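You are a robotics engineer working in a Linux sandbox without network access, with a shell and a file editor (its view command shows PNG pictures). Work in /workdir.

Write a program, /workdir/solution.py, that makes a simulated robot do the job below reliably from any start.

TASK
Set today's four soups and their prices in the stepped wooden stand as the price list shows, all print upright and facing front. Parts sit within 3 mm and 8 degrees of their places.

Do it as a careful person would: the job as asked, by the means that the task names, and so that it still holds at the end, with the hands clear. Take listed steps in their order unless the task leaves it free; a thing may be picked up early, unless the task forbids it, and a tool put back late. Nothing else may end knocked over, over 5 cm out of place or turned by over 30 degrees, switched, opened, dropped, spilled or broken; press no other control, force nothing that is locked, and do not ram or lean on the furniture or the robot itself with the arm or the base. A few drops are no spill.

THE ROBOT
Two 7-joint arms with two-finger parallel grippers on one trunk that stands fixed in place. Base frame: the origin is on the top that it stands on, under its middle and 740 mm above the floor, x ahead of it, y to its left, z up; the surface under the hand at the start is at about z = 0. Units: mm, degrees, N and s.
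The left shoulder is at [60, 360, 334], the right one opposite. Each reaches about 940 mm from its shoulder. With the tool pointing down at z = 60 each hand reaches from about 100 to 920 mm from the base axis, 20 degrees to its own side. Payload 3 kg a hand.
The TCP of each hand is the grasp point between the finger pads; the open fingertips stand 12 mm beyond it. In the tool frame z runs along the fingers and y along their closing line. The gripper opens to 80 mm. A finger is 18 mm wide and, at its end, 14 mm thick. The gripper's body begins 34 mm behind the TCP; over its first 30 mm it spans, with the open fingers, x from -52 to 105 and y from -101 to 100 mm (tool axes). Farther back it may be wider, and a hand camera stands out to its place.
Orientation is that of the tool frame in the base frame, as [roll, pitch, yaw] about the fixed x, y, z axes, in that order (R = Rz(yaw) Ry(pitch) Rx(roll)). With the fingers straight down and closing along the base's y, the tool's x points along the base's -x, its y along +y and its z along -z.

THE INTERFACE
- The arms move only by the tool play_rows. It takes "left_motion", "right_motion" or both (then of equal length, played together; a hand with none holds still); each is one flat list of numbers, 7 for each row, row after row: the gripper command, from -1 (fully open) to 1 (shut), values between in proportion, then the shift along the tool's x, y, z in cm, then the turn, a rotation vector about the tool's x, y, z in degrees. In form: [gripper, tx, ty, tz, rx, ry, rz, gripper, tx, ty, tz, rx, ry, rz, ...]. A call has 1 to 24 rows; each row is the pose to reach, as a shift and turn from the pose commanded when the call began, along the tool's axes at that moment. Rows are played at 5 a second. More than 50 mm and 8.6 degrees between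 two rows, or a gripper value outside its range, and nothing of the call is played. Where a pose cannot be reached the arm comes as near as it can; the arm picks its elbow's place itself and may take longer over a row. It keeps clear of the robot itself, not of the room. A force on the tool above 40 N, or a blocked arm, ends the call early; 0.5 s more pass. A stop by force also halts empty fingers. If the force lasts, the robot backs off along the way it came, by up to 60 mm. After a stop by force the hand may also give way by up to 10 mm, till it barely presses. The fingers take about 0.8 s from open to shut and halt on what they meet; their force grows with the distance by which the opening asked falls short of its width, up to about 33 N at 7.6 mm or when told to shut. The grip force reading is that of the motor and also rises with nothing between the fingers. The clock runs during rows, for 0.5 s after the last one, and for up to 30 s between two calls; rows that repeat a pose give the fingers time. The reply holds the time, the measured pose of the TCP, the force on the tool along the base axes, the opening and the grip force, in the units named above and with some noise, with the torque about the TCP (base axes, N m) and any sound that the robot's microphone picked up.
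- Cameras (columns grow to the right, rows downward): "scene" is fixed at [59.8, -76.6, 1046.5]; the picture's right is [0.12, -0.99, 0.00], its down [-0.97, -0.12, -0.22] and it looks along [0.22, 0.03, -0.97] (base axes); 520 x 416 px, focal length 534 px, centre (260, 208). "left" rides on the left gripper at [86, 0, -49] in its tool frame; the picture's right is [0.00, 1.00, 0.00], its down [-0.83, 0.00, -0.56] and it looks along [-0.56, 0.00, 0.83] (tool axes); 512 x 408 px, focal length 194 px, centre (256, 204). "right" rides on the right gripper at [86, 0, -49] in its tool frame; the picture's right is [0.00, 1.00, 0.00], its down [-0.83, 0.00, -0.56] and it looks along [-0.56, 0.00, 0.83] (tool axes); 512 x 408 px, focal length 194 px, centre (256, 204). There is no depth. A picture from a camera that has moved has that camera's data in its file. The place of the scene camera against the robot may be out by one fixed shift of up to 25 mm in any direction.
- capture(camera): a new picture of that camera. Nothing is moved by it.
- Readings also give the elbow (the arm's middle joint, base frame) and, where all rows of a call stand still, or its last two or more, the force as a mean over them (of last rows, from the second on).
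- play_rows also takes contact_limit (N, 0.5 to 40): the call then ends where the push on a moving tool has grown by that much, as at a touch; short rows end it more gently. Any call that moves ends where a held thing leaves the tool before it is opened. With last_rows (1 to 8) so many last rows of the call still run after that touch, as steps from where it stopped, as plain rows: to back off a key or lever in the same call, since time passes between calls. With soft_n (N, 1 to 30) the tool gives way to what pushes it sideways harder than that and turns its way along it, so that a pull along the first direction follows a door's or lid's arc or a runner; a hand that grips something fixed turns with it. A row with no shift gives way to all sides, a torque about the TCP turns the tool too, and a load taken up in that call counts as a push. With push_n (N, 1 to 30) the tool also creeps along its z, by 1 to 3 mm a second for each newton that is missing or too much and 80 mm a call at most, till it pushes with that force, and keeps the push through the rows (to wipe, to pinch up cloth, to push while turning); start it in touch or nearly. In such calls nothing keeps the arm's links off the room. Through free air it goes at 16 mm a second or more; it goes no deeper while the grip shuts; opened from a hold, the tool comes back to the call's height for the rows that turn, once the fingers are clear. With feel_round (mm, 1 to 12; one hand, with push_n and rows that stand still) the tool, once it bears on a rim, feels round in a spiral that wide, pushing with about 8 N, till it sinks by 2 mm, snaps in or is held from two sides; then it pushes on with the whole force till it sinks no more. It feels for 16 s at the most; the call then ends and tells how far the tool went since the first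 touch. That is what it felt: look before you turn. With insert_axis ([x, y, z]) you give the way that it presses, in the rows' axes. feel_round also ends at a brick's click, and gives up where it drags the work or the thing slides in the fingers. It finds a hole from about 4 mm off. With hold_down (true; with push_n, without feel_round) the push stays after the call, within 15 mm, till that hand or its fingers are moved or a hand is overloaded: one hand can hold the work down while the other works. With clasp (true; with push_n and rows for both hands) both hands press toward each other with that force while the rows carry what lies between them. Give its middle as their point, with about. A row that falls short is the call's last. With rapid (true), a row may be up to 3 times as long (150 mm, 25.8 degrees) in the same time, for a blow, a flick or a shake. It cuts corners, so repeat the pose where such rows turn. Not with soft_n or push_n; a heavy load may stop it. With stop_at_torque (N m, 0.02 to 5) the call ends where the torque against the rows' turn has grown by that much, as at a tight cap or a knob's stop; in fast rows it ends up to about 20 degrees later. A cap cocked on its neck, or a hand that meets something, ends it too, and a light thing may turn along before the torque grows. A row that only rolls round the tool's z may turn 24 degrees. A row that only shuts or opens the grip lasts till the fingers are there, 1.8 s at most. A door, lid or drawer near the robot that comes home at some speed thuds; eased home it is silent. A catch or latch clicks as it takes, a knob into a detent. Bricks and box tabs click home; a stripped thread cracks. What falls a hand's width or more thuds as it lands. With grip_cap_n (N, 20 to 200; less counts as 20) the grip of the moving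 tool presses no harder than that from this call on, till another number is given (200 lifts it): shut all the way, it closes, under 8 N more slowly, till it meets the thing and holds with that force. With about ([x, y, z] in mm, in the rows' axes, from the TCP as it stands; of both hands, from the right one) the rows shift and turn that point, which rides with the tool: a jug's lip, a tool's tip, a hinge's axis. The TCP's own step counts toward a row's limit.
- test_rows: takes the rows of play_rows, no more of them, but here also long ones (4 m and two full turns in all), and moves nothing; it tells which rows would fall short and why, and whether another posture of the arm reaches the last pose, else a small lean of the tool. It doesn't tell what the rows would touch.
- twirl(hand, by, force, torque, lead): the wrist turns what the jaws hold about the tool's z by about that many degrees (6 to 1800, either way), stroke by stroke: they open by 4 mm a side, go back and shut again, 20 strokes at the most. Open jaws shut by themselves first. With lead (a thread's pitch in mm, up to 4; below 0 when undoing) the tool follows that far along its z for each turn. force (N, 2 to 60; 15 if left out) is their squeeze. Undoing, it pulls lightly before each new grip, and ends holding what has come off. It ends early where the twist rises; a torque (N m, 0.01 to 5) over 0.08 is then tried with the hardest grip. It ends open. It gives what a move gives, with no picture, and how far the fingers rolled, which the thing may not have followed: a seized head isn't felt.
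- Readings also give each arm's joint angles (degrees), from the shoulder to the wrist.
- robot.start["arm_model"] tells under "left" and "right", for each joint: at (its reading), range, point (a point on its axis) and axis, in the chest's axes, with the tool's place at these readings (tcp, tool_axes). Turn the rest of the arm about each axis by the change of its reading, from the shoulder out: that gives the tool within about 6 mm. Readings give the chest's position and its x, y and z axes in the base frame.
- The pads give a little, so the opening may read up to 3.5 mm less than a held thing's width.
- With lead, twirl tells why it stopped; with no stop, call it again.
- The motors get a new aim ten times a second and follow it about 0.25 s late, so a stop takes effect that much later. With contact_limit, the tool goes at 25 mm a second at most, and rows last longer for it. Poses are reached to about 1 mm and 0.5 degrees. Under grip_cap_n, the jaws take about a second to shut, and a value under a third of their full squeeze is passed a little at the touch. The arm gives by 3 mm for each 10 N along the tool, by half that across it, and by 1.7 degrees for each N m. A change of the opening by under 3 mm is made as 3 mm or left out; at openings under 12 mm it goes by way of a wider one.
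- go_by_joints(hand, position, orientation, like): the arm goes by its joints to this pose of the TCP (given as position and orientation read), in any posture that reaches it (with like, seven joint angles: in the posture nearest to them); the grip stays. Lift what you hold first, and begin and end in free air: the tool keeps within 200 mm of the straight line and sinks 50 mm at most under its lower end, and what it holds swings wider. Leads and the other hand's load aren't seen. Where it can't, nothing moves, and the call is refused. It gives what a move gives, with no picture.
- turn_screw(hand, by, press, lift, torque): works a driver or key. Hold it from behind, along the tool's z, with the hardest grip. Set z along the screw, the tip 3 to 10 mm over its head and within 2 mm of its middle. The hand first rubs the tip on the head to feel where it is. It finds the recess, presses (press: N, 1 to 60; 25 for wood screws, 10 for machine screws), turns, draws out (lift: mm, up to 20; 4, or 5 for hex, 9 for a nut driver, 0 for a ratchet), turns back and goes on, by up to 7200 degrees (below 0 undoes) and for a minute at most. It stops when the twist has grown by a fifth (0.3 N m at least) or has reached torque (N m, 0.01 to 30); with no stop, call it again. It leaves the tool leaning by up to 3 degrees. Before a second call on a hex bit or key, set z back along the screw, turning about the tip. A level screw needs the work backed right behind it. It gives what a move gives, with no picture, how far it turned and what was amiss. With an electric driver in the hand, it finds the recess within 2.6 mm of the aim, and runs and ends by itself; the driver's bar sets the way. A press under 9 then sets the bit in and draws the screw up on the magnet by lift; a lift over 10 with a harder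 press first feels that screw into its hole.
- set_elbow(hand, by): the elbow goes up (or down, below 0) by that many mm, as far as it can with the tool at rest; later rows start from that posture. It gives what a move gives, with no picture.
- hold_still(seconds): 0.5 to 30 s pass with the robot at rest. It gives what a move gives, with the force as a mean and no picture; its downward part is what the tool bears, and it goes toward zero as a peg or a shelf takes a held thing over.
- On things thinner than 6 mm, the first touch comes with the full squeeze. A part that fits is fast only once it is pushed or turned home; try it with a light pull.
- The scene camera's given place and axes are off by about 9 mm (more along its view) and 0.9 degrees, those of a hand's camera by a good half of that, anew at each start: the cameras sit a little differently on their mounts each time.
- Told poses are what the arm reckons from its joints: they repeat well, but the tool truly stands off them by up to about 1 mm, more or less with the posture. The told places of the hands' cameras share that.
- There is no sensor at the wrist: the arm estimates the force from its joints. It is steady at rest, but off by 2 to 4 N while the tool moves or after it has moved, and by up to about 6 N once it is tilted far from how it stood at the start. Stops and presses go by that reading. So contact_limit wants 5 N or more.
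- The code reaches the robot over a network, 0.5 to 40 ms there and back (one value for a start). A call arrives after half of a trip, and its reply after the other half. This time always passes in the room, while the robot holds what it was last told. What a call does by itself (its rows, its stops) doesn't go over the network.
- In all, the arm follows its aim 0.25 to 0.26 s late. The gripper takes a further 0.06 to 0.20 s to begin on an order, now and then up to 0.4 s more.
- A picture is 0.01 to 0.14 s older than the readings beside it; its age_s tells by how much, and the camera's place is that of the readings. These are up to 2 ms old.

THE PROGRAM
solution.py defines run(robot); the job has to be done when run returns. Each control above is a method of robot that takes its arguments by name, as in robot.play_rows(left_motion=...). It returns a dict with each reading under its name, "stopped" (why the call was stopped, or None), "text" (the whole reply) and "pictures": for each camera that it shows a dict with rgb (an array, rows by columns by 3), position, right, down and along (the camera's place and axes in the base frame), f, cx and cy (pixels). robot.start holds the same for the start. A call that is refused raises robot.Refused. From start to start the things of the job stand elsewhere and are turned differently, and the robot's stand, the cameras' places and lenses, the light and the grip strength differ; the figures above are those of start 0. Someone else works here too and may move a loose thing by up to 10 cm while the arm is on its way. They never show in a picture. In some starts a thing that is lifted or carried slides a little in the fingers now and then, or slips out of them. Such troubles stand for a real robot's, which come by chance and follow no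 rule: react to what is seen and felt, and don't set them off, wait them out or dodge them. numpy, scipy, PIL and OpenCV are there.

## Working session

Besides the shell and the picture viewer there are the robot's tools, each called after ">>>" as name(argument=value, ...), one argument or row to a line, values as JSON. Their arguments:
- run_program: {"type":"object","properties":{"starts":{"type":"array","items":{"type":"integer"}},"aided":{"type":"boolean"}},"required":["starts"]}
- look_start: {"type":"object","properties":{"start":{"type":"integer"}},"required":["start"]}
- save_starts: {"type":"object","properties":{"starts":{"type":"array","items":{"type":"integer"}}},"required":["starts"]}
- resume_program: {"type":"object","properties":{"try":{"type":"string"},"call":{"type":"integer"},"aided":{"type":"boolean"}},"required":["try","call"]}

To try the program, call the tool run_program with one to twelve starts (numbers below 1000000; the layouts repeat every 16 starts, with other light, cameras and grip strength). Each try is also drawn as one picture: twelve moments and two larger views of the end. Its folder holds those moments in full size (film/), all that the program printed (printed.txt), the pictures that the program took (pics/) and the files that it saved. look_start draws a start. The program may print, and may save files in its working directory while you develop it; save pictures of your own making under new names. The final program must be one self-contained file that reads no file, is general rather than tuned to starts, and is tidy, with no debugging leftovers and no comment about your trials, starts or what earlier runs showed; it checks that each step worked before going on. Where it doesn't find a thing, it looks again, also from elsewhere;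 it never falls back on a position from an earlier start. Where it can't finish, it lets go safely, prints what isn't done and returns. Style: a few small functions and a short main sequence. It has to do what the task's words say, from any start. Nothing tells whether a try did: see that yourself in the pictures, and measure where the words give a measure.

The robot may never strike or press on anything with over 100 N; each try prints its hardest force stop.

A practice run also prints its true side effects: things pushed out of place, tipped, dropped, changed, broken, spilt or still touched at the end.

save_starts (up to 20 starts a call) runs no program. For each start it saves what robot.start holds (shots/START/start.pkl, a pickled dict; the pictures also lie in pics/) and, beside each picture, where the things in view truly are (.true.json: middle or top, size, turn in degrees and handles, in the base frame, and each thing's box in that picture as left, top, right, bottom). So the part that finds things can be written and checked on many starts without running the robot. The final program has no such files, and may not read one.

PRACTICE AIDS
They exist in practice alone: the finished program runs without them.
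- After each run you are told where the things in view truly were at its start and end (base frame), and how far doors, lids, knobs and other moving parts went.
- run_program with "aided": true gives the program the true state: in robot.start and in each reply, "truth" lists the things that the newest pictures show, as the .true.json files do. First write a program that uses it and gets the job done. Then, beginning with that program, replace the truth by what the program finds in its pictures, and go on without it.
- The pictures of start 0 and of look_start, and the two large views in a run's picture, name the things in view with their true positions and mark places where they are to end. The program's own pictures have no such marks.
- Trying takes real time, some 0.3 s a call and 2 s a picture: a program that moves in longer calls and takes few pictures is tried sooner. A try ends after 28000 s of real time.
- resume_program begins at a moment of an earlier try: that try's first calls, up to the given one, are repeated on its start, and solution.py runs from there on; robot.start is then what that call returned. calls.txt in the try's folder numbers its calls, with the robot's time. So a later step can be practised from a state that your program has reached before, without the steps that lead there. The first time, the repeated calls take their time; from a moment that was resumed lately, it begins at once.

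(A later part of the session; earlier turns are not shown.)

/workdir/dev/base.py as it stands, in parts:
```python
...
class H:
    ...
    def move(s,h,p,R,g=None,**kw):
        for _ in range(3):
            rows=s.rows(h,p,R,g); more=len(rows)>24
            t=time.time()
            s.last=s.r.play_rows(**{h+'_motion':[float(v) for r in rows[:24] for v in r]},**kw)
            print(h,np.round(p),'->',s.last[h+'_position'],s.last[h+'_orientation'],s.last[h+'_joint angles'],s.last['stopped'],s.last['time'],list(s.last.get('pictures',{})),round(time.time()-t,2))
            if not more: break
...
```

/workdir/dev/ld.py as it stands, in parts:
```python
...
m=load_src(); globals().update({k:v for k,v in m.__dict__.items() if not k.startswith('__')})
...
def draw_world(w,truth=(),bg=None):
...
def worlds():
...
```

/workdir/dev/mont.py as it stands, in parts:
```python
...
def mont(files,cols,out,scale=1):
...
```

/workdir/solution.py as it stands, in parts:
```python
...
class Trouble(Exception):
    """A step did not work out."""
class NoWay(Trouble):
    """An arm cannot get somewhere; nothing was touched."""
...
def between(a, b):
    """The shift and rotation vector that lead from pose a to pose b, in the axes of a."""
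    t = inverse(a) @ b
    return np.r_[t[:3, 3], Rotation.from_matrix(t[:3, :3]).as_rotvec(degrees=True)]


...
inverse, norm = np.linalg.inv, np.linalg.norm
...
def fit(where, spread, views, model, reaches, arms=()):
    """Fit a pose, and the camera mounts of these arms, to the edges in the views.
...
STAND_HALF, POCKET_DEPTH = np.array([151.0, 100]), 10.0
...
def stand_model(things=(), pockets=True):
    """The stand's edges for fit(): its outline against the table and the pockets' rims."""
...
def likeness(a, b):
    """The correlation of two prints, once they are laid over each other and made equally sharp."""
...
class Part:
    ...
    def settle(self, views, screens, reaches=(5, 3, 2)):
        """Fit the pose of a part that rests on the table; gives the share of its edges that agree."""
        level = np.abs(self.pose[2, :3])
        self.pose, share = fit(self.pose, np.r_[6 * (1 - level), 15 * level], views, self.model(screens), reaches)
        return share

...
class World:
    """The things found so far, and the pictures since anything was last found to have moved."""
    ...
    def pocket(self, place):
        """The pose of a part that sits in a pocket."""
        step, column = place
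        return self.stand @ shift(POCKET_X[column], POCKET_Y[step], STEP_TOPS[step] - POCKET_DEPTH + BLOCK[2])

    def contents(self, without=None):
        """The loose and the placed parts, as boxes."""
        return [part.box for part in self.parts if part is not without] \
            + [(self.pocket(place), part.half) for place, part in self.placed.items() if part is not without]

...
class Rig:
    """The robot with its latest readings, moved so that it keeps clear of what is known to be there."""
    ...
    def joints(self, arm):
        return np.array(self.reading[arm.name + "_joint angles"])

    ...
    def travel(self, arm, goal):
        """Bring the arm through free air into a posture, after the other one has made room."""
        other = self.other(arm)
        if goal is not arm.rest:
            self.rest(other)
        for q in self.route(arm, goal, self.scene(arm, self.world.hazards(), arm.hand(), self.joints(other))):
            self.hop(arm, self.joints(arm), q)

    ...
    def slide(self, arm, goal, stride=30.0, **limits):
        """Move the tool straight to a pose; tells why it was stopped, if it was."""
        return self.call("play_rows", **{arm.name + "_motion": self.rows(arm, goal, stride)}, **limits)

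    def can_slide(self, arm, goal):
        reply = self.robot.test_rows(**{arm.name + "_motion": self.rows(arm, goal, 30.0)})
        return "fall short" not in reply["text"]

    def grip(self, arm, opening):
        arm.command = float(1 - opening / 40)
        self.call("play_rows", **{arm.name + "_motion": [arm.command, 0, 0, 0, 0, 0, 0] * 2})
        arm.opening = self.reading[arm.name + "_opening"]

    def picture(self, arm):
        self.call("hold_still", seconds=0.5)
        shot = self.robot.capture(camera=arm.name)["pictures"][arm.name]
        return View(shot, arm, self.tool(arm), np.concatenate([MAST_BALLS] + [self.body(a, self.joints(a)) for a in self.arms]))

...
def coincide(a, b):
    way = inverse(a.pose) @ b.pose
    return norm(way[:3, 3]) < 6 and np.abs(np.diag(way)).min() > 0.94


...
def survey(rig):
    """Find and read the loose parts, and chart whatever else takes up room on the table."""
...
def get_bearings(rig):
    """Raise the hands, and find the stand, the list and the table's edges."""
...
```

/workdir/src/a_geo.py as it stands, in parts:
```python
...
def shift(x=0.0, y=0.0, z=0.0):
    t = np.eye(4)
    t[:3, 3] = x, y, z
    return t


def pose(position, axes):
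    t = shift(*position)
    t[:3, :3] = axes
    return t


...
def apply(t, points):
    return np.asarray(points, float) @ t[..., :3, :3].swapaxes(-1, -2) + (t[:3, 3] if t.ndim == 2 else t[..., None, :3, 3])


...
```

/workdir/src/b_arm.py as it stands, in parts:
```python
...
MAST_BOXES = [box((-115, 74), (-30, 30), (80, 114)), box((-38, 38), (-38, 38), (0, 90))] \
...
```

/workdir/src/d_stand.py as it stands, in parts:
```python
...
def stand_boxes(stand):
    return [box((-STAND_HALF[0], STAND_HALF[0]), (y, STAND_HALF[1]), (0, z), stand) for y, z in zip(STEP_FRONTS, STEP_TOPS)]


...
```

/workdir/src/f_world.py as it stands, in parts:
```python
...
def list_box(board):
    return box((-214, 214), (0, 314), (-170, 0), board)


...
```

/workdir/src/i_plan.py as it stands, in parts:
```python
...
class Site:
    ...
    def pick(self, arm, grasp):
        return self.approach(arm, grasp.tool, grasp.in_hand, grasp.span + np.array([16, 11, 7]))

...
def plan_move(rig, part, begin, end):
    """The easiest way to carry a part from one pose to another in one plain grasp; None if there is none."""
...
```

```bash
cd /workdir; cat src/h_survey.py src/i_plan.py; cat dev/ld.py dev/hook_survey.py dev/t31.py dev/mkworlds.py
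```

```text
# ------------------------------------------------------------------ looking around

def gain(have, need):
    """The worth of a view: how much nearer it brings rectangles to being seen as finely as needed."""
    before = np.minimum(np.array(have) / need, 1) ** 2
    return lambda sharp: np.maximum(np.minimum(sharp / need, 1) ** 2 - before, 0).sum(-1)


def cover(rig, corners, need, count, least, arms=None):
    """Take up to count pictures, so that these rectangles are seen as finely as needed."""
    for _ in range(count if len(corners) else 0):
        have = np.max([view.sharpness(corners, rig.world.screens()) for view in rig.world.views] + [0 * corners[:, 0, 0]], 0)
        if not rig.look(corners, gain(have, need), least, arms):
            return


def table_patches(spots, half):
    return rectangles(np.array([shift(x, y, 18) for x, y in spots]).reshape(-1, 4, 4), (half, half))


def overlook(rig):
    """Take a few pictures of the whole table with each hand."""
    for arm in rig.arms:
        side = np.sign(arm.shoulder[1])
        cover(rig, table_patches(itertools.product(range(30, 720, 95), side * np.arange(-100, 720, 100)), 5), 0.4, 3, 2, [arm])


def calibrate(rig):
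    """Fit the stand and the cameras' mounts together, in close pictures from all sides."""
    world = rig.world
    corners = rectangles(world.stand @ shift(z=50), STAND_HALF + 15)[None]
    for arm, heading in itertools.product(rig.arms, range(0, 360, 90)):
        rig.look(corners, gain([0], 1.0), 0.1, [arm], heading)
    for pockets, reaches in ((False, [12, 8, 5, 3]), (True, [2, 2, 2])):
        world.stand, share = fit(world.stand, [20, 20, 0, 0, 0, 5], world.views, stand_model(pockets=pockets), reaches, rig.arms)
    if share < 0.7:
        raise Trouble("the stand was not seen clearly")


def study_list(rig):
    """Read the price list from close by."""
    world = rig.world
    for _ in range(3):
        view = rig.look(rectangles(world.board @ shift(y=135, z=5), (215, 115))[None], gain([0], 1.2))
        if view:
            board, share = fit(find_list(world.views), [20, 15, 20, 2, 5, 3], [view], list_model, [12, 8, 5, 3, 2, 2])
            if share > 0.65:
                world.board, world.wanted = board, read_list(view, board)
                return
    raise Trouble("the price list could not be read")


def take_stock(world):
    """Keep the parts that the pictures still show where they stood, and add those that they show elsewhere."""
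    world.parts = [part for part in world.parts if part.is_there(world.views, world.screens(part))]
    world.parts += find_parts(world.views, world.screens())
    for part in world.parts:
        part.refit(world.views, world.screens(part))
        part.study(world.views, world.screens(part))


def coincide(a, b):
    way = inverse(a.pose) @ b.pose
    return norm(way[:3, 3]) < 6 and np.abs(np.diag(way)).min() > 0.94


def read_parts(rig):
    """Look at the parts' fronts until all are legible or no viewpoint shows more."""
    world = rig.world
    for _ in range(30):
        faces = [face for part in world.parts for face in part.unread()]
        view = faces and rig.look(np.array([face[0] for face in faces]), gain([face[1] for face in faces], LEGIBLE * 1.1), 0.1)
        if not view:
            return
        for part in list(world.parts):
            screens = world.screens(part)
            if view in clearest(world.views, part.pose[:3, 3], screens):
                if not part.has_its_colour([view], screens):
                    world.parts.remove(part)
                    continue
                part.refit(world.views, screens)
                part.study(world.views, screens)


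def survey(rig):
    """Find and read the loose parts, and chart whatever else takes up room on the table."""
    world = rig.world
    take_stock(world)
    for _ in range(3):
        known = list(world.parts)
        spots = [(low + high) / 2 for low, high in tiles(world.unexplained(rig.arms), 30)]
        cover(rig, table_patches([spot for spot in spots if spot[0] < world.edges[0] - 150], 6), 0.7, 6, 0.5)
        read_parts(rig)
        take_stock(world)
        if world.parts == known:
            break
    world.clutter = [box(*np.transpose(tile), (0, PROP_HEIGHT)) for tile in tiles(world.unexplained(rig.arms), 50)]


def get_bearings(rig):
    """Raise the hands, and find the stand, the list and the table's edges."""
    world, rows = rig.world, [float(value) for k in range(1, 5) for value in (-1, 2 * k, 0, -4 * k, 0, 0, 0)]
    rig.call("play_rows", left_motion=rows, right_motion=rows)
    overlook(rig)
    rig.look(rectangles(shift(560) @ turn(2, -90) @ turn(0, LIST_LEAN) @ shift(y=150), (330, 150))[None], gain([0], 1.0))
    world.stand, world.board = find_stand(world.views, bare_chart(world.views, (3, 13))), find_list(world.views)
    if world.stand is None or world.board is None:
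        raise Trouble("the stand or the price list was not found")
    world.measure_table()
    calibrate(rig)
    study_list(rig)
    world.measure_table()


# ------------------------------------------------------------------ choosing how to move a part

LEAST_GAP = 2.5
CARRY_HEIGHT = STAND_HEIGHT + TRAVEL_GAP + 4  # of a part's underside
TILTS = 0, 12, -12, 24, -24, 35, -35, 48, 58


def grasps(part, where, rough):
    """Yields the ways to hold a part that rests in this pose, easiest first.

    Rough ones close on it askew or rolled and let it turn between the pads; they only serve to get it out of a tight place.
    """
    up = np.abs(where[2, :3]).argmax()
    options = itertools.product([axis for axis in range(3) if axis != up and part.half[axis] < 30], (0, 180), TILTS, (8, 1),
                                (0, 25, -25, 45, -45) if part.half[0] > 30 > part.half[up] else (0,),
                                (0, 15, -15, 30, -30, 45, -45)[:7 if rough else 1], (0, 11, -11, 20, -20)[:5 if rough else 1])
    for cost, across, flip, tilt, depth, offset, skew, roll in sorted(
            (40 * (across != 1) + 2 * abs(tilt) + 8 * (8 - depth) + abs(offset) + abs(skew) * (5 if part.bar else 2) + 12 * abs(roll),
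             across, flip, tilt, depth, offset, skew, roll) for across, flip, tilt, depth, offset, skew, roll in options):
        side = unit(where[:3, across] * (1, 1, 0))
        level = pose(where[:3, 3], np.c_[np.cross(side, (0, 0, -1)), side, (0, 0, -1)]) @ turn(2, flip)
        tips = np.abs(turn(1, tilt)[2, :3]) @ (9, 0, TIP) + LEAST_GAP + 0.2
        point = level @ shift(offset, 0, -max(part.half[up] - depth, tips - part.half[up]))
        width, slant = 2 * part.half[across], np.radians(abs(skew))
        span = (width + 18 * np.sin(slant)) / np.cos(slant) if part.bar \
            else width * np.cos(slant) + 2 * part.half[3 - up - across] * np.sin(slant)
        yield SimpleNamespace(tool=point @ turn(2, skew) @ turn(0, roll) @ turn(1, tilt), cost=cost, width=width,
                              span=span + 0.35 * abs(roll), in_hand=inverse(point @ turn(1, tilt)) @ where)


def ways_up(tool, underside):
    """Lines of tool poses that raise a part for carrying: straight up, or out from under something."""
    top = CARRY_HEIGHT - underside
    yield [tool, shift(z=top) @ tool]
    for x, y in 50 * turn(2, np.arange(0, 360, 45))[:, :2, 0]:
        yield [shift(*step) @ tool for step in ((0, 0, 0), (0, 0, 14), (x, y, 30), (x, y, top))]


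class Site:
    """The surroundings of a pose in which a part is taken or left."""

    def __init__(self, rig, part, where):
        self.rig, self.part, self.where = rig, part, where
        self.obstacles = rig.world.obstacles(part)
        poses, halves = stack(self.obstacles)
        near = point_gaps(where[None, :3, 3], poses, halves)[0] < 230
        self.near = poses[near], halves[near]

    def opening(self, tool, openings):
        """The first of these openings with which the hand has room here, and that room."""
        for opening in openings:
            poses, halves = stack(hand_boxes(opening))
            gaps = box_gaps(tool @ poses[None], halves, self.near)[0]
            if gaps.min() > LEAST_GAP or gaps[FINGERS:].min() <= LEAST_GAP:
                break
        return opening, gaps.min()

    def lets_turn(self, held):
        """Whether the part has room to swing into the pose that the closing fingers give it."""
        poses = [shift(z=5) @ self.where @ twist(between(self.where, held) * part) for part in (0.3, 0.65, 1)]
        return self.where[2, 3] > 20 or box_gaps(np.array([poses]), np.tile(self.part.half, (3, 1)), self.near).min() > 1.5

    def approach(self, arm, tool, in_hand, openings):
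        """How an arm gets down to this tool pose, and up again with the part; None if it can't."""
        rig = self.rig
        opening, gap = self.opening(tool, openings)
        if gap <= LEAST_GAP or not self.lets_turn(tool @ in_hand) \
                or any(arm is other and norm(between(tool, failed)) < 10 for other, failed in rig.world.failures):
            return None
        empty = rig.scene(arm, self.obstacles, hand_boxes(opening))
        postures, costs = rig.postures(arm, tool, empty, 8)
        if not len(postures) or rig.hand_gaps(arm, tool[None], empty)[0] <= LEAST_GAP:
            return None
        hand = hand_boxes(opening) + [(in_hand, self.part.half)]
        loaded, high = rig.scene(arm, self.obstacles, hand), rig.airspace(arm, hand)
        for way in ways_up(tool, (tool @ in_hand)[2, 3] - np.abs((tool @ in_hand)[2, :3]) @ self.part.half):
            tools = np.concatenate([np.linspace(a, b, 8) for a, b in zip(way, way[1:])])
            tools = tools[tools[:, 2, 3] > tool[2, 3] + 13]
            if rig.hand_gaps(arm, tools[-1:], high)[0] > TRAVEL_GAP and rig.hand_gaps(arm, tools, loaded).min() > LEAST_GAP:
                for q, cost in list(zip(postures, costs))[:9:4]:
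                    path = arm.follow(q, *way[1:])
                    if path is not None and rig.link_gaps(arm, path, loaded).min() > 8 and rig.gaps(arm, path[-1:], high)[0] > TRAVEL_GAP:
                        cost += arm.strain(path[-1]) / 3 + 12 * max(8 - gap, 0) + 4 * (openings[0] - opening) + 20 * (len(way) - 2)
                        return SimpleNamespace(way=way, posture=path[-1], opening=opening, cost=cost)

    def pick(self, arm, grasp):
        return self.approach(arm, grasp.tool, grasp.in_hand, grasp.span + np.array([16, 11, 7]))

    def put(self, arm, grasp):
        return self.approach(arm, self.where @ inverse(grasp.in_hand), grasp.in_hand, [grasp.width + 8])


def plan_move(rig, part, begin, end):
    """The easiest way to carry a part from one pose to another in one plain grasp; None if there is none."""
    source, target, best = Site(rig, part, begin), Site(rig, part, end), None
    for grasp, arm in itertools.product(grasps(part, begin, False), rig.arms):
        if best and grasp.cost + 60 > best.cost:
            break
        if source.opening(grasp.tool, [grasp.span + 7])[1] > LEAST_GAP:
            put = target.put(arm, grasp)
            pick = put and source.pick(arm, grasp)
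            if pick and not (best and best.cost < grasp.cost + pick.cost + put.cost):
                best = SimpleNamespace(arm=arm, grasp=grasp, pick=pick, put=put, end=end, cost=grasp.cost + pick.cost + put.cost)
    return best


def picks(rig, part, count):
    """Up to about so many ways to take a part from where it is, easiest first."""
    site, found = Site(rig, part, part.pose), []
    for grasp in grasps(part, part.pose, True):
        if len(found) >= count:
            break
        if site.opening(grasp.tool, [grasp.span + 7])[1] > LEAST_GAP:
            found += [SimpleNamespace(arm=arm, grasp=grasp, pick=pick) for arm in rig.arms if (pick := site.pick(arm, grasp))]
    return sorted(found, key=lambda move: move.grasp.cost + move.pick.cost)
import sys,glob,pickle,time; sys.path.insert(0,'/workdir/dev')
import numpy as np,cv2
from mont import mont
np.set_printoptions(suppress=True,precision=2,linewidth=170)
def load_src():
    import types
    m=types.ModuleType('m'); 
    for f in sorted(glob.glob('/workdir/src/*.py')): exec(compile(open(f).read(),f,'exec'),m.__dict__)
    return m
m=load_src(); globals().update({k:v for k,v in m.__dict__.items() if not k.startswith('__')})
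def data(path):
    d=pickle.load(open(path,'rb')); arms={h:Arm(h,d['start']) for h in('left','right')}; V=[]
    for s in d['log']:
        if s['name']!='scene':
            b=np.r_[MAST_BALLS,arms['left'].foot_balls,arms['right'].foot_balls]
            v=View(s,arms[s['name']],s['tool'],b); v.tag=s['tag']; v.raw=s['rgb']; V.append(v)
    return d,arms,V
def tpose(t): return shift(*t['centre'])@turn(2,t['yaw'])
def xyy(T): return np.r_[T[:3,3],np.degrees(np.arctan2(T[1,0],T[0,0]))]
def rectv(v,T,w,h,s,img=None):
    a,b=np.meshgrid((np.arange(int(w*s))+.5)/s-w/2,h/2-(np.arange(int(h*s))+.5)/s)
    p=v.project(apply(T,np.stack([a,b,0*a],-1))).astype(np.float32)
    return cv2.remap(v.raw[...,::-1].copy() if img is None else img,p[...,0],p[...,1],cv2.INTER_CUBIC)
def cached(s):
    d,arms,V=data(f'/workdir/runs/006_start{s}/log.pkl'); T,me=pickle.load(open('/workdir/dev/cal.pkl','rb'))[s]
    for h in arms: arms[h].mount_error=me[h]
    return d,arms,V,T
def survey_log(path):
    d=pickle.load(open(path+'/log.pkl','rb'))
    class R: start=d['start']
    w=World(); rig=Rig(R,w); A={a.name:a for a in rig.arms}
    for h in A: A[h].mount_error=d['mounts'][h]
    for s in d['shots']:
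        A[s['name']].opening=s['opening']
        v=View(s,A[s['name']],s['tool'],np.concatenate([MAST_BALLS]+[rig.body(a,q) for a,q in zip(rig.arms,s['q'])])); v.raw=s['rgb']; w.views.append(v)
    for a in rig.arms: a.opening=80.
    w.stand,w.board,w.edges,w.clutter,w.wanted=[d[k] for k in('stand','board','edges','clutter','wanted')]
    for bar,P,sh,pr in d['parts']:
        p=Part(BAR if bar else BLOCK,P); p.sharp,p.print=sh,pr; w.parts.append(p)
    return d,rig,w
def draw_world(w,truth=(),bg=None):
    if bg is None: bg=bare_chart(w.views,(3,13))
    im=cv2.cvtColor(np.uint8(60+195*bg.T[::-1,::-1]).copy(),cv2.COLOR_GRAY2BGR)
    px=lambda p:np.int32(np.c_[799-(p[:,1]+800)/2,449-(p[:,0]+100)/2])
    def dr(b,c):
        pts=apply(b[0],b[1]*np.array(list(m.itertools.product((-1,1),repeat=3)))); cv2.polylines(im,[cv2.convexHull(px(pts))],True,c,1)
    for b in w.clutter: dr(b,(255,120,0))
    for p in w.parts:
        dr(p.box,(0,160,0)); a=px(apply(p.pose,[(0,0,0),(0,-30,0)])); cv2.line(im,tuple(map(int,a[0])),tuple(map(int,a[1])),(0,0,255))
        cv2.putText(im,'%.1f'%p.sharp[0],tuple(map(int,a[0]+(8,-6))),0,.35,(200,0,200))
    return im
def worlds():
    start,W=pickle.load(open('/workdir/dev/worlds.pkl','rb'))
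    class R: pass
    R.start=start; rig=Rig(R,World()); 
    def get(s):
        d=W[s]; w=World(); rig.world=w
        w.stand,w.board,w.edges,w.clutter,w.wanted=[d[k] for k in('stand','board','edges','clutter','wanted')]
        for bar,P,sh,pr,l in d['parts']:
            p=Part(BAR if bar else BLOCK,P); p.sharp,p.print,p.name=sh.copy(),pr,l; w.parts.append(p)
        return w
    return rig,get

import pickle, time
def run(robot):
    t0=time.process_time(); world=World(); rig=Rig(robot,world); shots=[]; truth={}
    oc=robot.capture
    class R:
        Refused=robot.Refused; start=robot.start
        def __getattr__(s,k): return getattr(robot,k)
        def capture(s,camera):
            r=robot.capture(camera=camera); a=[a for a in rig.arms if a.name==camera][0]
            shots.append(dict(r['pictures'][camera],name=camera,tool=rig.tool(a),q=[rig.joints(x) for x in rig.arms],opening=a.opening))
            for t in r.get('truth',[]): truth[t['name'],tuple(t['centre'])]=t
            return r
    rig.robot=R()
    def init(self,*a):
        Exception.__init__(self,*a); print('NOWAY',str(a[0])[:260],[np.round(rig.joints(x)).astype(int).tolist() for x in rig.arms])
    NoWay.__init__=init
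    try:
        get_bearings(rig); n=len(shots); survey(rig)
        print('pics',n,len(shots),'parts',len(world.parts),'edges',np.round(world.edges),'clutter',len(world.clutter),'sharp',np.sort([p.sharp[0] for p in world.parts])[:6].round(2),'cpu',round(time.process_time()-t0),'t',rig.reading['time'])
    finally:
        pickle.dump(dict(shots=shots,truth=list(truth.values()),start=dict(robot.start),stand=world.stand,board=world.board,edges=world.edges,clutter=world.clutter,wanted=world.wanted,
            mounts={a.name:a.mount_error for a in rig.arms},parts=[(p.bar,p.pose,p.sharp,p.print) for p in world.parts]),open('log.pkl','wb'))
from ld import *
rig,get=worlds()
def desc(mv,p):
    g=mv.grasp; w=between(p.pose@inverse(g.in_hand),g.tool); H=g.in_hand
    return '%s cost %d+%d tilt %d turn %d span %d open %d way %d'%(mv.arm.name[0],g.cost,mv.pick.cost,np.degrees(np.arccos(min(1,abs(H[2,2])))),norm(w[3:]),g.span,mv.pick.opening,len(mv.pick.way))
if __name__=='__main__':
  for s in map(int,sys.argv[1:]):
    w=get(s); w.parts=[p for p in w.parts if p.pose[0,3]<640]
    w.clutter=[(shift(*c[0][:2,3],26),np.r_[c[1][:2],26]) for c in w.clutter if c[0][0,3]>540]
    for p in w.parts:
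        t0=time.time(); M=picks(rig,p,4)
        if not M or M[0].grasp.cost+M[0].pick.cost>200: print(s,'bar' if p.bar else 'blk',xyy(p.pose)[[0,1,3]].round(),desc(M[0],p) if M else 'NONE','%.1fs'%(time.time()-t0),flush=True)
from ld import *
W={}
for r in ['007_start32','007_start33','013_start50']+['008_start%d'%s for s in range(51,57)]+['013_start%d'%s for s in range(57,64)]:
    d,rig,w=survey_log('/workdir/runs/'+r); s=int(r.split('start')[1])%16
    li=[i for i in range(10,17) if i<len(w.views)]
    v=max((w.views[i] for i in li),key=lambda v:fit(w.board,[1,1,1,.1,.1,.1],[v],list_model,[2])[1]*v.sharpness(rectangles(w.board @ shift(y=135, z=5), (200, 105))[None],[])[0])
    w.wanted=read_list(v,w.board)
    if s in(9,12): w.views=w.views[:21]
    for p in w.parts: p.sharp[:]=0; p.print=None
    take_stock(w)
    w.clutter=[box(*np.transpose(t), (0, 60)) for t in tiles(w.unexplained(rig.arms), 50)]
    # label parts from truth where known
    T=list(d['truth']); 
    lab=[]
    for p in w.parts:
        t=min(T,key=lambda t:norm(p.pose[:2,3]-t['centre'][:2])); lab.append(t['name'] if norm(p.pose[:2,3]-t['centre'][:2])<8 else None)
    W[s]=dict(stand=w.stand,board=w.board,edges=w.edges,clutter=w.clutter,wanted=w.wanted,parts=[(p.bar,p.pose,p.sharp,p.print,l) for p,l in zip(w.parts,lab)])
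    print(s,xyy(w.stand),xyy(w.board),len(w.parts),len(w.clutter),len(w.wanted),np.sort([p.sharp[0] for p in w.parts])[:6],flush=True)
    start={k:v for k,v in d['start'].items()}
    pickle.dump((start,W),open('/workdir/dev/worlds.pkl','wb'))
```

View /workdir/start0/pics/000_scene.png

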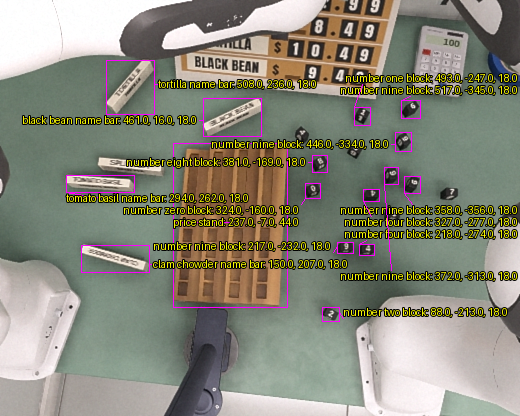

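```bash
cd /workdir/dev; cat t30.py | cut -c1-250; cat t16.py | cut -c1-250; cat mont.py; cat > t32.py <<'E'
from ld import *
rig,get=worlds()
ims=[]
for s in range(16):
    w=get(s); w.parts=[p for p in w.parts if p.pose[0,3]<640]
    w.clutter=[(shift(*c[0][:2,3],26),np.r_[c[1][:2],26]) for c in w.clutter if c[0][0,3]>540]
    im=draw_world(w,bg=np.ones((800,450)))
    px=lambda p:np.int32(np.c_[799-(p[:,1]+800)/2,449-(p[:,0]+100)/2])
    def dr(b,c):
        pts=apply(b[0],b[1]*np.array(list(m.itertools.product((-1,1),repeat=3)))); cv2.polylines(im,[cv2.convexHull(px(pts))],True,c,1)
    for b in stand_boxes(w.stand): dr(b,(0,80,160))
    for b in MAST_BOXES+rig.arms[0].foot_boxes+rig.arms[1].foot_boxes+[list_box(w.board)]: dr(b,(0,0,0))
    cv2.putText(im,str(s),(120,90),0,.8,(0,0,0))
    ims.append(im[60:420,110:690])
for k in range(2):
    cv2.imwrite('ab'[k]+'.png',np.vstack([np.hstack(ims[8*k+i:8*k+i+2]) for i in range(0,8,2)]))
E
python t32.py
```

```text
from ld import *
rig,get=worlds()
def tilt(mv): return int(round(np.degrees(np.arccos(min(1,abs(mv.grasp.in_hand[2,2]))))))
for s in map(int,sys.argv[1:]):
    w=get(s); w.parts=[p for p in w.parts if p.pose[0,3]<640]; rnd=np.random.default_rng(s); t0=time.time()
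    need=[p for p in w.parts if not (abs(xyy(p.pose)[3]+90)<6 and min(norm(p.pose[:2,3]-x) for x in((291,-320),(346,-430)))<5) and not (p.bar and abs(p.pose[0,3]-335)<3)]
    rnd.shuffle(need); out=[]
    for place in sorted(w.wanted):
        c=[p for p in need if p.bar==(place[1]==0)]
        if not c: continue
        p=c[0]; need.remove(p); mv=plan_move(rig,p,p.pose,w.pocket(place))
        if mv: out.append('%s%d'%(mv.arm.name[0],mv.cost))
        else:
            pk=[a.name[0] for a in rig.arms if any(approach(rig,a,p,p.pose,g,(16,11,7)) for g in grasps(p,p.pose))]
            pt=[a.name[0] for a in rig.arms if any(approach(rig,a,p,w.pocket(place),g,(8,)) for g in grasps(p,w.pocket(place)))]
            out.append('[%d%d %s pick:%s put:%s]'%(*place,xyy(p.pose)[[0,1,3]].round().astype(int),''.join(pk),''.join(pt)))
        w.parts.remove(p); w.placed[place]=p
    print(s,'%.0fs'%(time.time()-t0),' '.join(out),flush=True)
from ld import *
ims=[]
for r in sys.argv[1:]:
    d,rig,w=survey_log('/workdir/runs/'+r); ims.append(draw_world(w)[15:440,0:780]); del d,rig,w
mont(ims,2,'a.png')
import cv2,numpy as np,sys
def mont(files,cols,out,scale=1):
    ims=[cv2.imread(f) if isinstance(f,str) else f for f in files]
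    h=max(i.shape[0] for i in ims);w=max(i.shape[1] for i in ims)
    rows=(len(ims)+cols-1)//cols
    M=np.zeros((rows*h,cols*w,3),np.uint8)
    for k,i in enumerate(ims):
        if i.ndim==2: i=cv2.cvtColor(i,cv2.COLOR_GRAY2BGR)
        M[k//cols*h:k//cols*h+i.shape[0],k%cols*w:k%cols*w+i.shape[1]]=i
    if scale!=1: M=cv2.resize(M,None,fx=scale,fy=scale,interpolation=cv2.INTER_CUBIC if scale>1 else cv2.INTER_AREA)
    cv2.imwrite(out,M)
if __name__=='__main__':
    mont(sys.argv[4:],int(sys.argv[2]),sys.argv[1],float(sys.argv[3]))
```

View /workdir/dev/a.png

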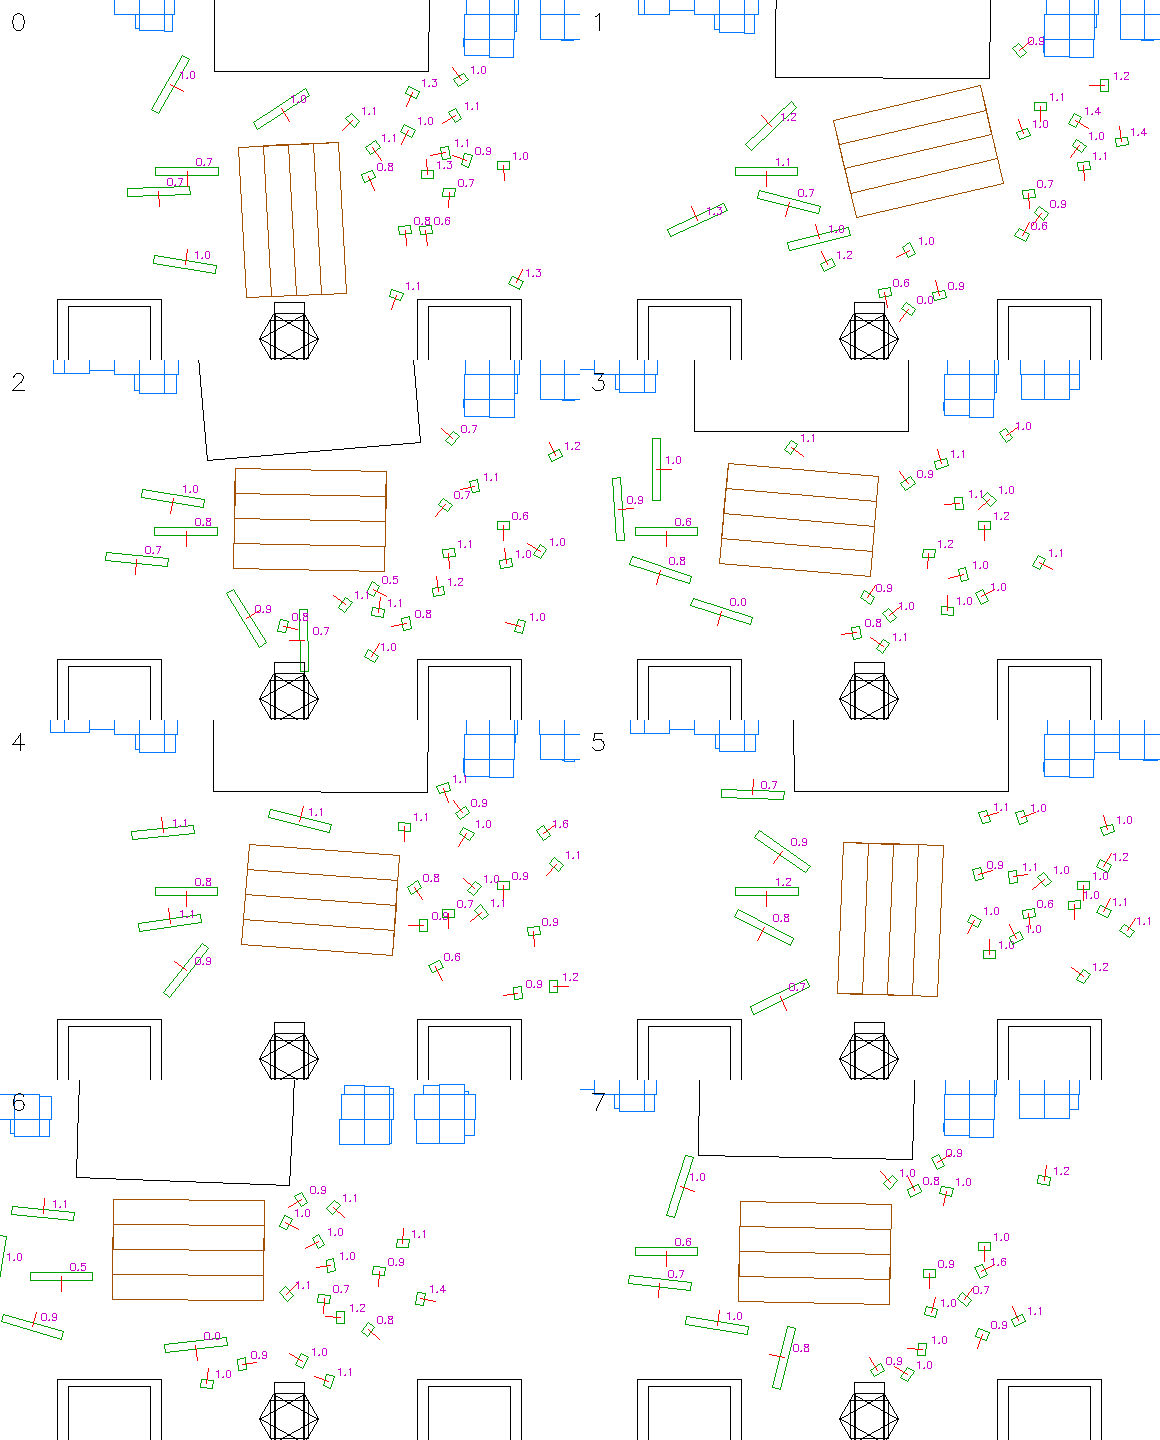

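View /workdir/dev/b.png

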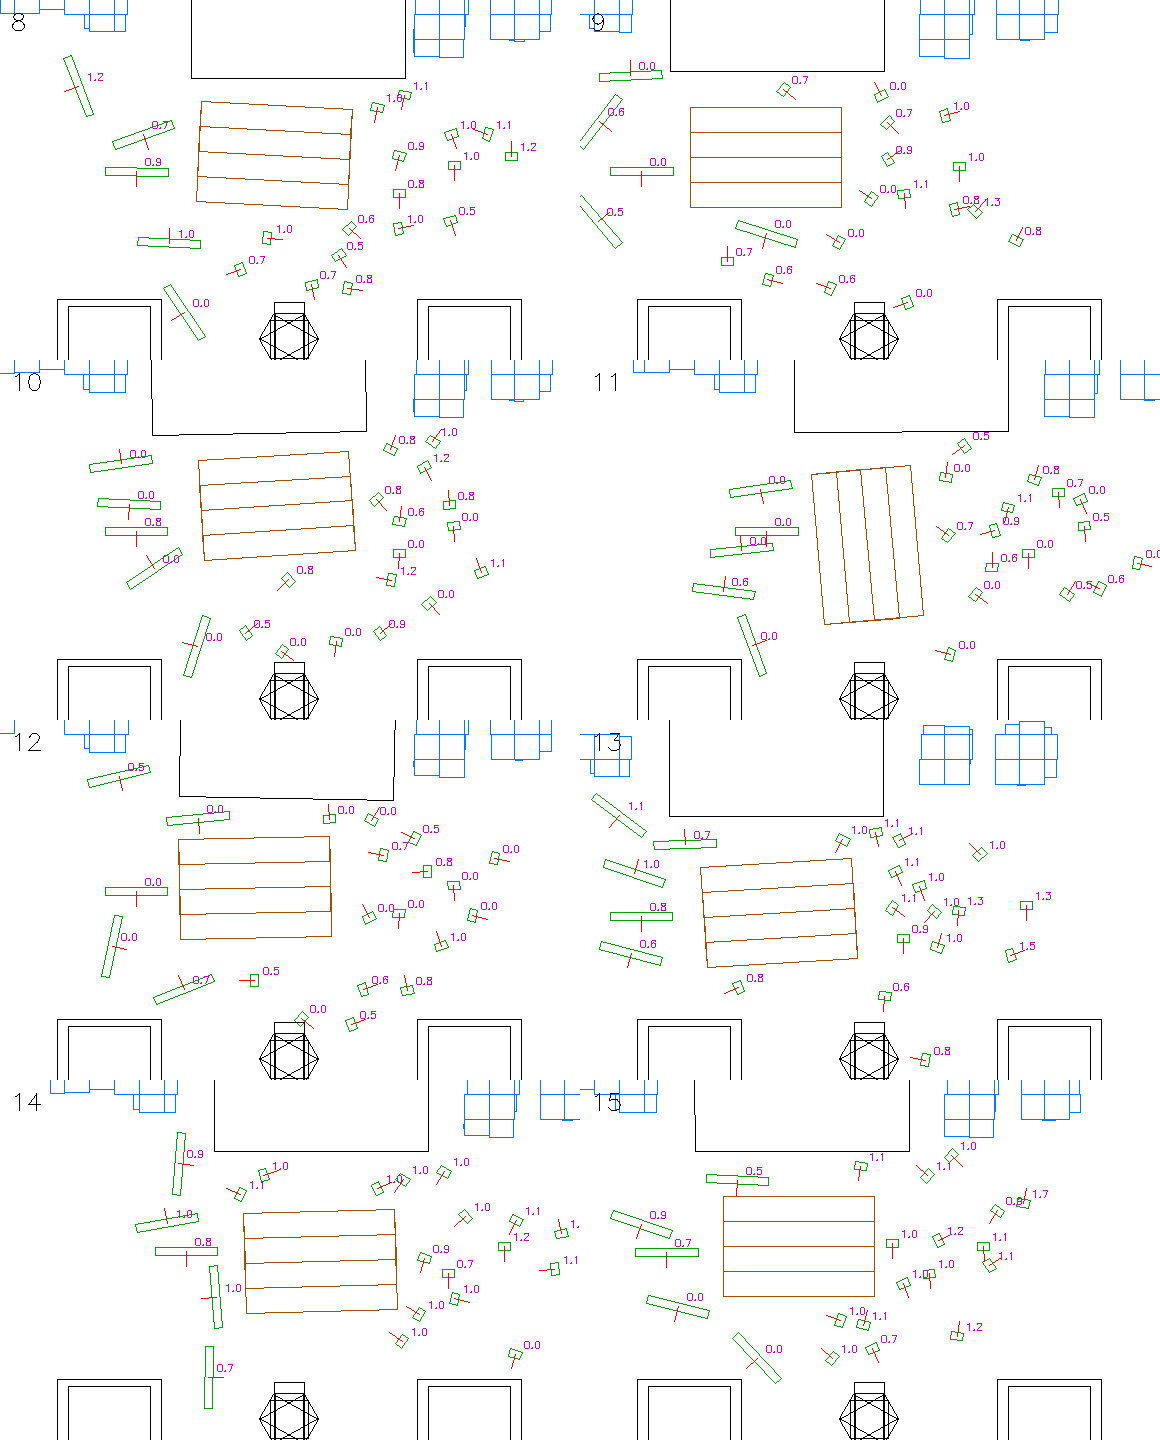

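```bash
cd /workdir; cat > src/j_handle.py <<'E'


# ------------------------------------------------------------------ handling

TOUCH = 8.0  # N


def lower(rig, arm, tools):
    """Go down along these poses, and stop at a touch."""
    for tool in tools:
        if not rig.can_slide(arm, tool):
            raise NoWay(f"the {arm.name} arm cannot go down here")
        if rig.slide(arm, tool, 12, contact_limit=TOUCH):
            raise Trouble("the hand met something on its way down")


def rise(rig, arm, tools):
    for tool in tools:
        if stopped := rig.slide(arm, tool, 15):
            raise Trouble(stopped)


def take(rig, part, move):
    """Grip a part where a last picture shows it, and lift it."""
    arm, way, screens = move.arm, move.pick.way, rig.world.screens(part)
    rig.grip(arm, move.pick.opening)
    rig.travel(arm, move.pick.posture)
    view, seen = rig.picture(arm), copy.copy(part)
    share = seen.settle([view], screens)
    note("take", share, between(part.pose, seen.pose), seen.pose, part)
    if share < 0.5 or not coincide(part, seen):
        raise Trouble("a part is no longer where it was")
    way = [seen.pose @ inverse(part.pose) @ tool for tool in way]
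    lower(rig, arm, way[-2::-1])
    reached = rig.tool(arm)
    rig.grip(arm, 0)
    note("gripped", between(way[0], reached), arm.opening)
    if abs(arm.opening + 1 - move.grasp.width) > 3:
        raise Trouble("the fingers did not close on the part")
    part.in_hand, arm.load = move.grasp.in_hand @ inverse(move.grasp.in_hand) @ inverse(reached) @ way[0] @ move.grasp.in_hand, part
    rig.world.parts.remove(part)
    rise(rig, arm, way[1:])


def insert(rig, part, move, place):
    world, arm = rig.world, move.arm
    rig.travel(arm, move.put.posture)
    view = rig.picture(arm)
    things = world.contents() + [(rig.tool(arm) @ part.in_hand, part.half + 2)]
    stand, share = fit(world.stand, [3, 3, 0, 0, 0, 1], [view], stand_model(things), [3, 2])
    note("hover", share, between(world.stand, stand))
    way = [stand @ inverse(world.stand) @ tool for tool in move.put.way]
    world.stand = stand
    lower(rig, arm, way[-2:0:-1] + [shift(z=POCKET_DEPTH + 6) @ way[0]])
    view = rig.picture(arm)
    things = world.contents() + [(rig.tool(arm) @ part.in_hand, part.half + 2)]
    stand, share = fit(world.stand, [2, 2, 1, 0.3, 0.3, 1], [view], stand_model(things), [2, 2])
    goal = stand @ inverse(world.stand) @ world.pocket(place) @ inverse(part.in_hand)
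    note("low", share, between(world.stand, stand), between(way[0], goal))
    rig.slide(arm, shift(z=POCKET_DEPTH + 3) @ goal, 5)
    note("above", between(shift(z=POCKET_DEPTH + 3) @ goal, rig.tool(arm)))
    stopped = rig.slide(arm, shift(z=-6) @ goal, 2, contact_limit=TOUCH)
    note("down", stopped, between(goal, rig.tool(arm)), rig.reading[arm.name + "_wrist_force"], rig.reading[arm.name + "_opening"])
    rig.grip(arm, move.put.opening)
    arm.load, world.placed[place] = None, part
    rise(rig, arm, way[1:])
    rig.picture(arm)
    note("after", world.pocket(place), part)
E
cat > dev/hook_x1.py <<'E'

import pickle, time
LOG=[]; TR={}
def note(tag,*a):
    f=lambda v: np.round(v,2).tolist() if isinstance(v,(np.ndarray,float,np.floating,list)) else v
    if isinstance(a[-1],Part):
        P=a[-2]; t=min(TR['now'],key=lambda t:norm(P[:3,3]-t['centre'])); a=a[:-2]+(np.r_[P[:3,3],np.degrees(np.arctan2(P[1,0],P[0,0]))],t['name'],t['centre'],t['yaw'])
    print(tag,*map(f,a))
def run(robot):
    t0=time.process_time(); world=World(); rig=Rig(robot,world); shots=[]
    class R:
        Refused=robot.Refused; start=robot.start
        def __getattr__(s,k): return getattr(robot,k)
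        def capture(s,camera):
            r=robot.capture(camera=camera); a=[a for a in rig.arms if a.name==camera][0]
            TR['now']=r.get('truth',[])
            shots.append(dict(r['pictures'][camera],name=camera,tool=rig.tool(a),q=[rig.joints(x) for x in rig.arms],opening=a.opening,truth=TR['now'],
               load=a.load and (a.load.bar,a.load.in_hand),stand=world.stand,contents=world.contents()))
            return r
    rig.robot=R()
    try:
        get_bearings(rig); survey(rig); print('survey pics',len(shots))
        for place in sorted(world.wanted)[:9]:
            c=sorted([p for p in world.parts if p.print is not None],key=lambda p:-likeness(world.wanted[place],p.print))
            part=c[0]; move=plan_move(rig,part,part.pose,world.pocket(place))
            print('==',place,move and (move.arm.name,round(move.cost)),len(shots))
            if move:
                take(rig,part,move); insert(rig,part,move,place)
    finally:
        pickle.dump(dict(shots=shots,start=dict(robot.start),stand=world.stand,board=world.board,edges=world.edges,clutter=world.clutter,wanted=world.wanted,
            mounts={a.name:a.mount_error for a in rig.arms},parts=[(p.bar,p.pose,p.sharp,p.print) for p in world.parts]),open('log.pkl','wb'))
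E
cat src/*.py dev/hook_x1.py > solution.py; python -c "import solution"; du -sh runs; df -h . | tail -1
```

```text
815M	runs
/dev/vda        252G  2.2G   79G   3% /
```

>>> run_program(
  starts=[5],
  aided=true,
)

```text
start 5: the program crashed; ended at 960 s after 687 calls; force stops 0; side effects: none; picture: runs/015_start5/film.png
truly, at the start (base frame, mm): price stand middle [279.0, -43.0, 44.0], turned -2.0 degrees; clam chowder name bar middle [529.0, 233.0, 18.0], turned 89.0 degrees; number one block middle [459.0, -478.0, 18.0], turned 108.0 degrees; number two block middle [358.0, -351.0, 18.0], turned -143.0 degrees; number nine block middle [308.0, -412.0, 18.0], turned -92.0 degrees; number nine block middle [364.0, -288.0, 18.0], turned 14.0 degrees; number eight block middle [484.0, -231.0, 18.0], turned 17.0 degrees; number four block middle [276.0, -212.0, 18.0], turned -117.0 degrees; number nine block middle [242.0, -295.0, 18.0], turned 120.0 degrees; tortilla name bar middle [415.0, 173.0, 18.0], turned -125.0 degrees; number one block middle [165.0, -429.0, 18.0], turned 145.0 degrees; number zero block middle [294.0, -470.0, 18.0], turned 66.0 degrees; number four block middle [209.0, -241.0, 18.0], turned 92.0 degrees; number nine block middle [386.0, -470.0, 18.0], turned 59.0 degrees; black bean name bar middle [263.0, 210.0, 18.0], turned -118.0 degrees; number nine block middle [256.0, -516.0, 18.0], turned 53.0 degrees
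truly, at the end (base frame, mm): price stand middle [279.0, -43.0, 44.0], turned -2.0 degrees; clam chowder name bar middle [529.0, 233.0, 18.0], turned 89.0 degrees; number one block middle [459.0, -478.0, 18.0], turned 108.0 degrees; number two block middle [358.0, -351.0, 18.0], turned -143.0 degrees; number nine block middle [308.0, -412.0, 18.0], turned -92.0 degrees; number nine block middle [364.0, -288.0, 18.0], turned 14.0 degrees; tomato basil name bar middle [124.0, 178.0, 18.0], turned -64.0 degrees; number eight block middle [484.0, -231.0, 18.0], turned 17.0 degrees; number four block middle [276.0, -212.0, 18.0], turned -117.0 degrees; number nine block middle [242.0, -295.0, 18.0], turned 120.0 degrees; tortilla name bar middle [415.0, 173.0, 18.0], turned -125.0 degrees; number one block middle [165.0, -429.0, 18.0], turned 145.0 degrees; number zero block middle [294.0, -470.0, 18.0], turned 66.0 degrees; number four block middle [209.0, -241.0, 18.0], turned 92.0 degrees; number nine block middle [386.0, -470.0, 18.0], turned 59.0 degrees; black bean name bar middle [198.0, -123.0, 31.0], turned -2.0 degrees
survey pics 46
== (0, 0) ('right', 194) 46
take 1.0 [0.07, 0.1, 0.0, 0.0, 0.0, 0.52] [263.72, 209.85, 18.0, -117.49] black bean name bar [263.0, 210.0, 18.0] -118.0
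gripped [-0.26, 0.35, -0.87, 0.12, 0.0, 0.11] 16.1
hover 0.88 [0.17, 0.21, -0.0, -0.0, -0.0, 0.02]
low 0.83 [-0.1, 1.13, -0.94, 0.0, -0.1, -0.01] [-0.22, -0.79, 0.18, 0.13, 0.1, 0.12]
above [0.01, 0.12, -0.55, 0.26, 0.0, -0.19]
down stopped in row 4 (right hand): the force on the tool changed by as much as was asked; the commanded pose now lies on the row's line, as far along as the tool got [-1.98, 0.11, -9.53, 0.26, 0.0, -0.19] [-1.2, -1.0, 0.5] 16.1
after [198.32, -123.21, 30.0, -1.97] black bean name bar [198.0, -123.0, 31.0] -2.0
== (0, 2) ('right', 53) 50
take 0.98 [-0.89, -0.9, -0.0, 0.0, -0.0, -0.85] [482.36, -305.58, 18.0, 16.82] number eight block [484.0, -231.0, 18.0] 17.0
gripped [0.6, -0.05, 0.5, -0.0, 0.4, 0.32] 16.1
Traceback (most recent call last):
  File "solution.py", line 1322, in run
    take(rig,part,move); insert(rig,part,move,place)
    ~~~~^^^^^^^^^^^^^^^
  File "solution.py", line 1268, in take
    rise(rig, arm, way[1:])
    ~~~~^^^^^^^^^^^^^^^^^^^
  File "solution.py", line 1246, in rise
    raise Trouble(stopped)
<run_path>.Trouble: stopped in row 9 (right hand): the held thing left the tool; the commanded pose is now the measured one
```

```bash
cd /workdir/runs/015_start5; ls . film | head -40; tail -22 calls.txt | cut -c1-330; cd /workdir/dev; cat > t33.py <<'E'
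from ld import *
d=pickle.load(open(sys.argv[1]+'/log.pkl','rb'))
mont([d['shots'][int(i)]['rgb'][...,::-1] for i in sys.argv[2:]],3,'a.png')
E
python t33.py ../runs/015_start5 46 47 48 49 50
```

```text
.:
calls.txt
film
film.png
log.pkl
pics
printed.txt
solution.py

film:
00_0s.png
01_34s.png
02_59s.png
03_127s.png
04_183s.png
05_231s.png
06_322s.png
07_398s.png
08_550s.png
09_758s.png
10_841s.png
11_960s.png
472 927.2 s play_rows
473 931.4 s go_by_joints
474 932.4 s hold_still
475 932.4 s capture
476 932.4 s test_rows
477 936.8 s play_rows
478 937.8 s hold_still
479 937.8 s capture
480 938.5 s play_rows
481 939.8 s play_rows
482 941.4 s play_rows
483 944.0 s play_rows
484 945.0 s hold_still
485 945.0 s capture
486 946.2 s play_rows
487 949.9 s go_by_joints
488 950.9 s hold_still
489 950.9 s capture
490 951.0 s test_rows
491 956.4 s play_rows
492 957.7 s play_rows
493 960.0 s play_rows
```

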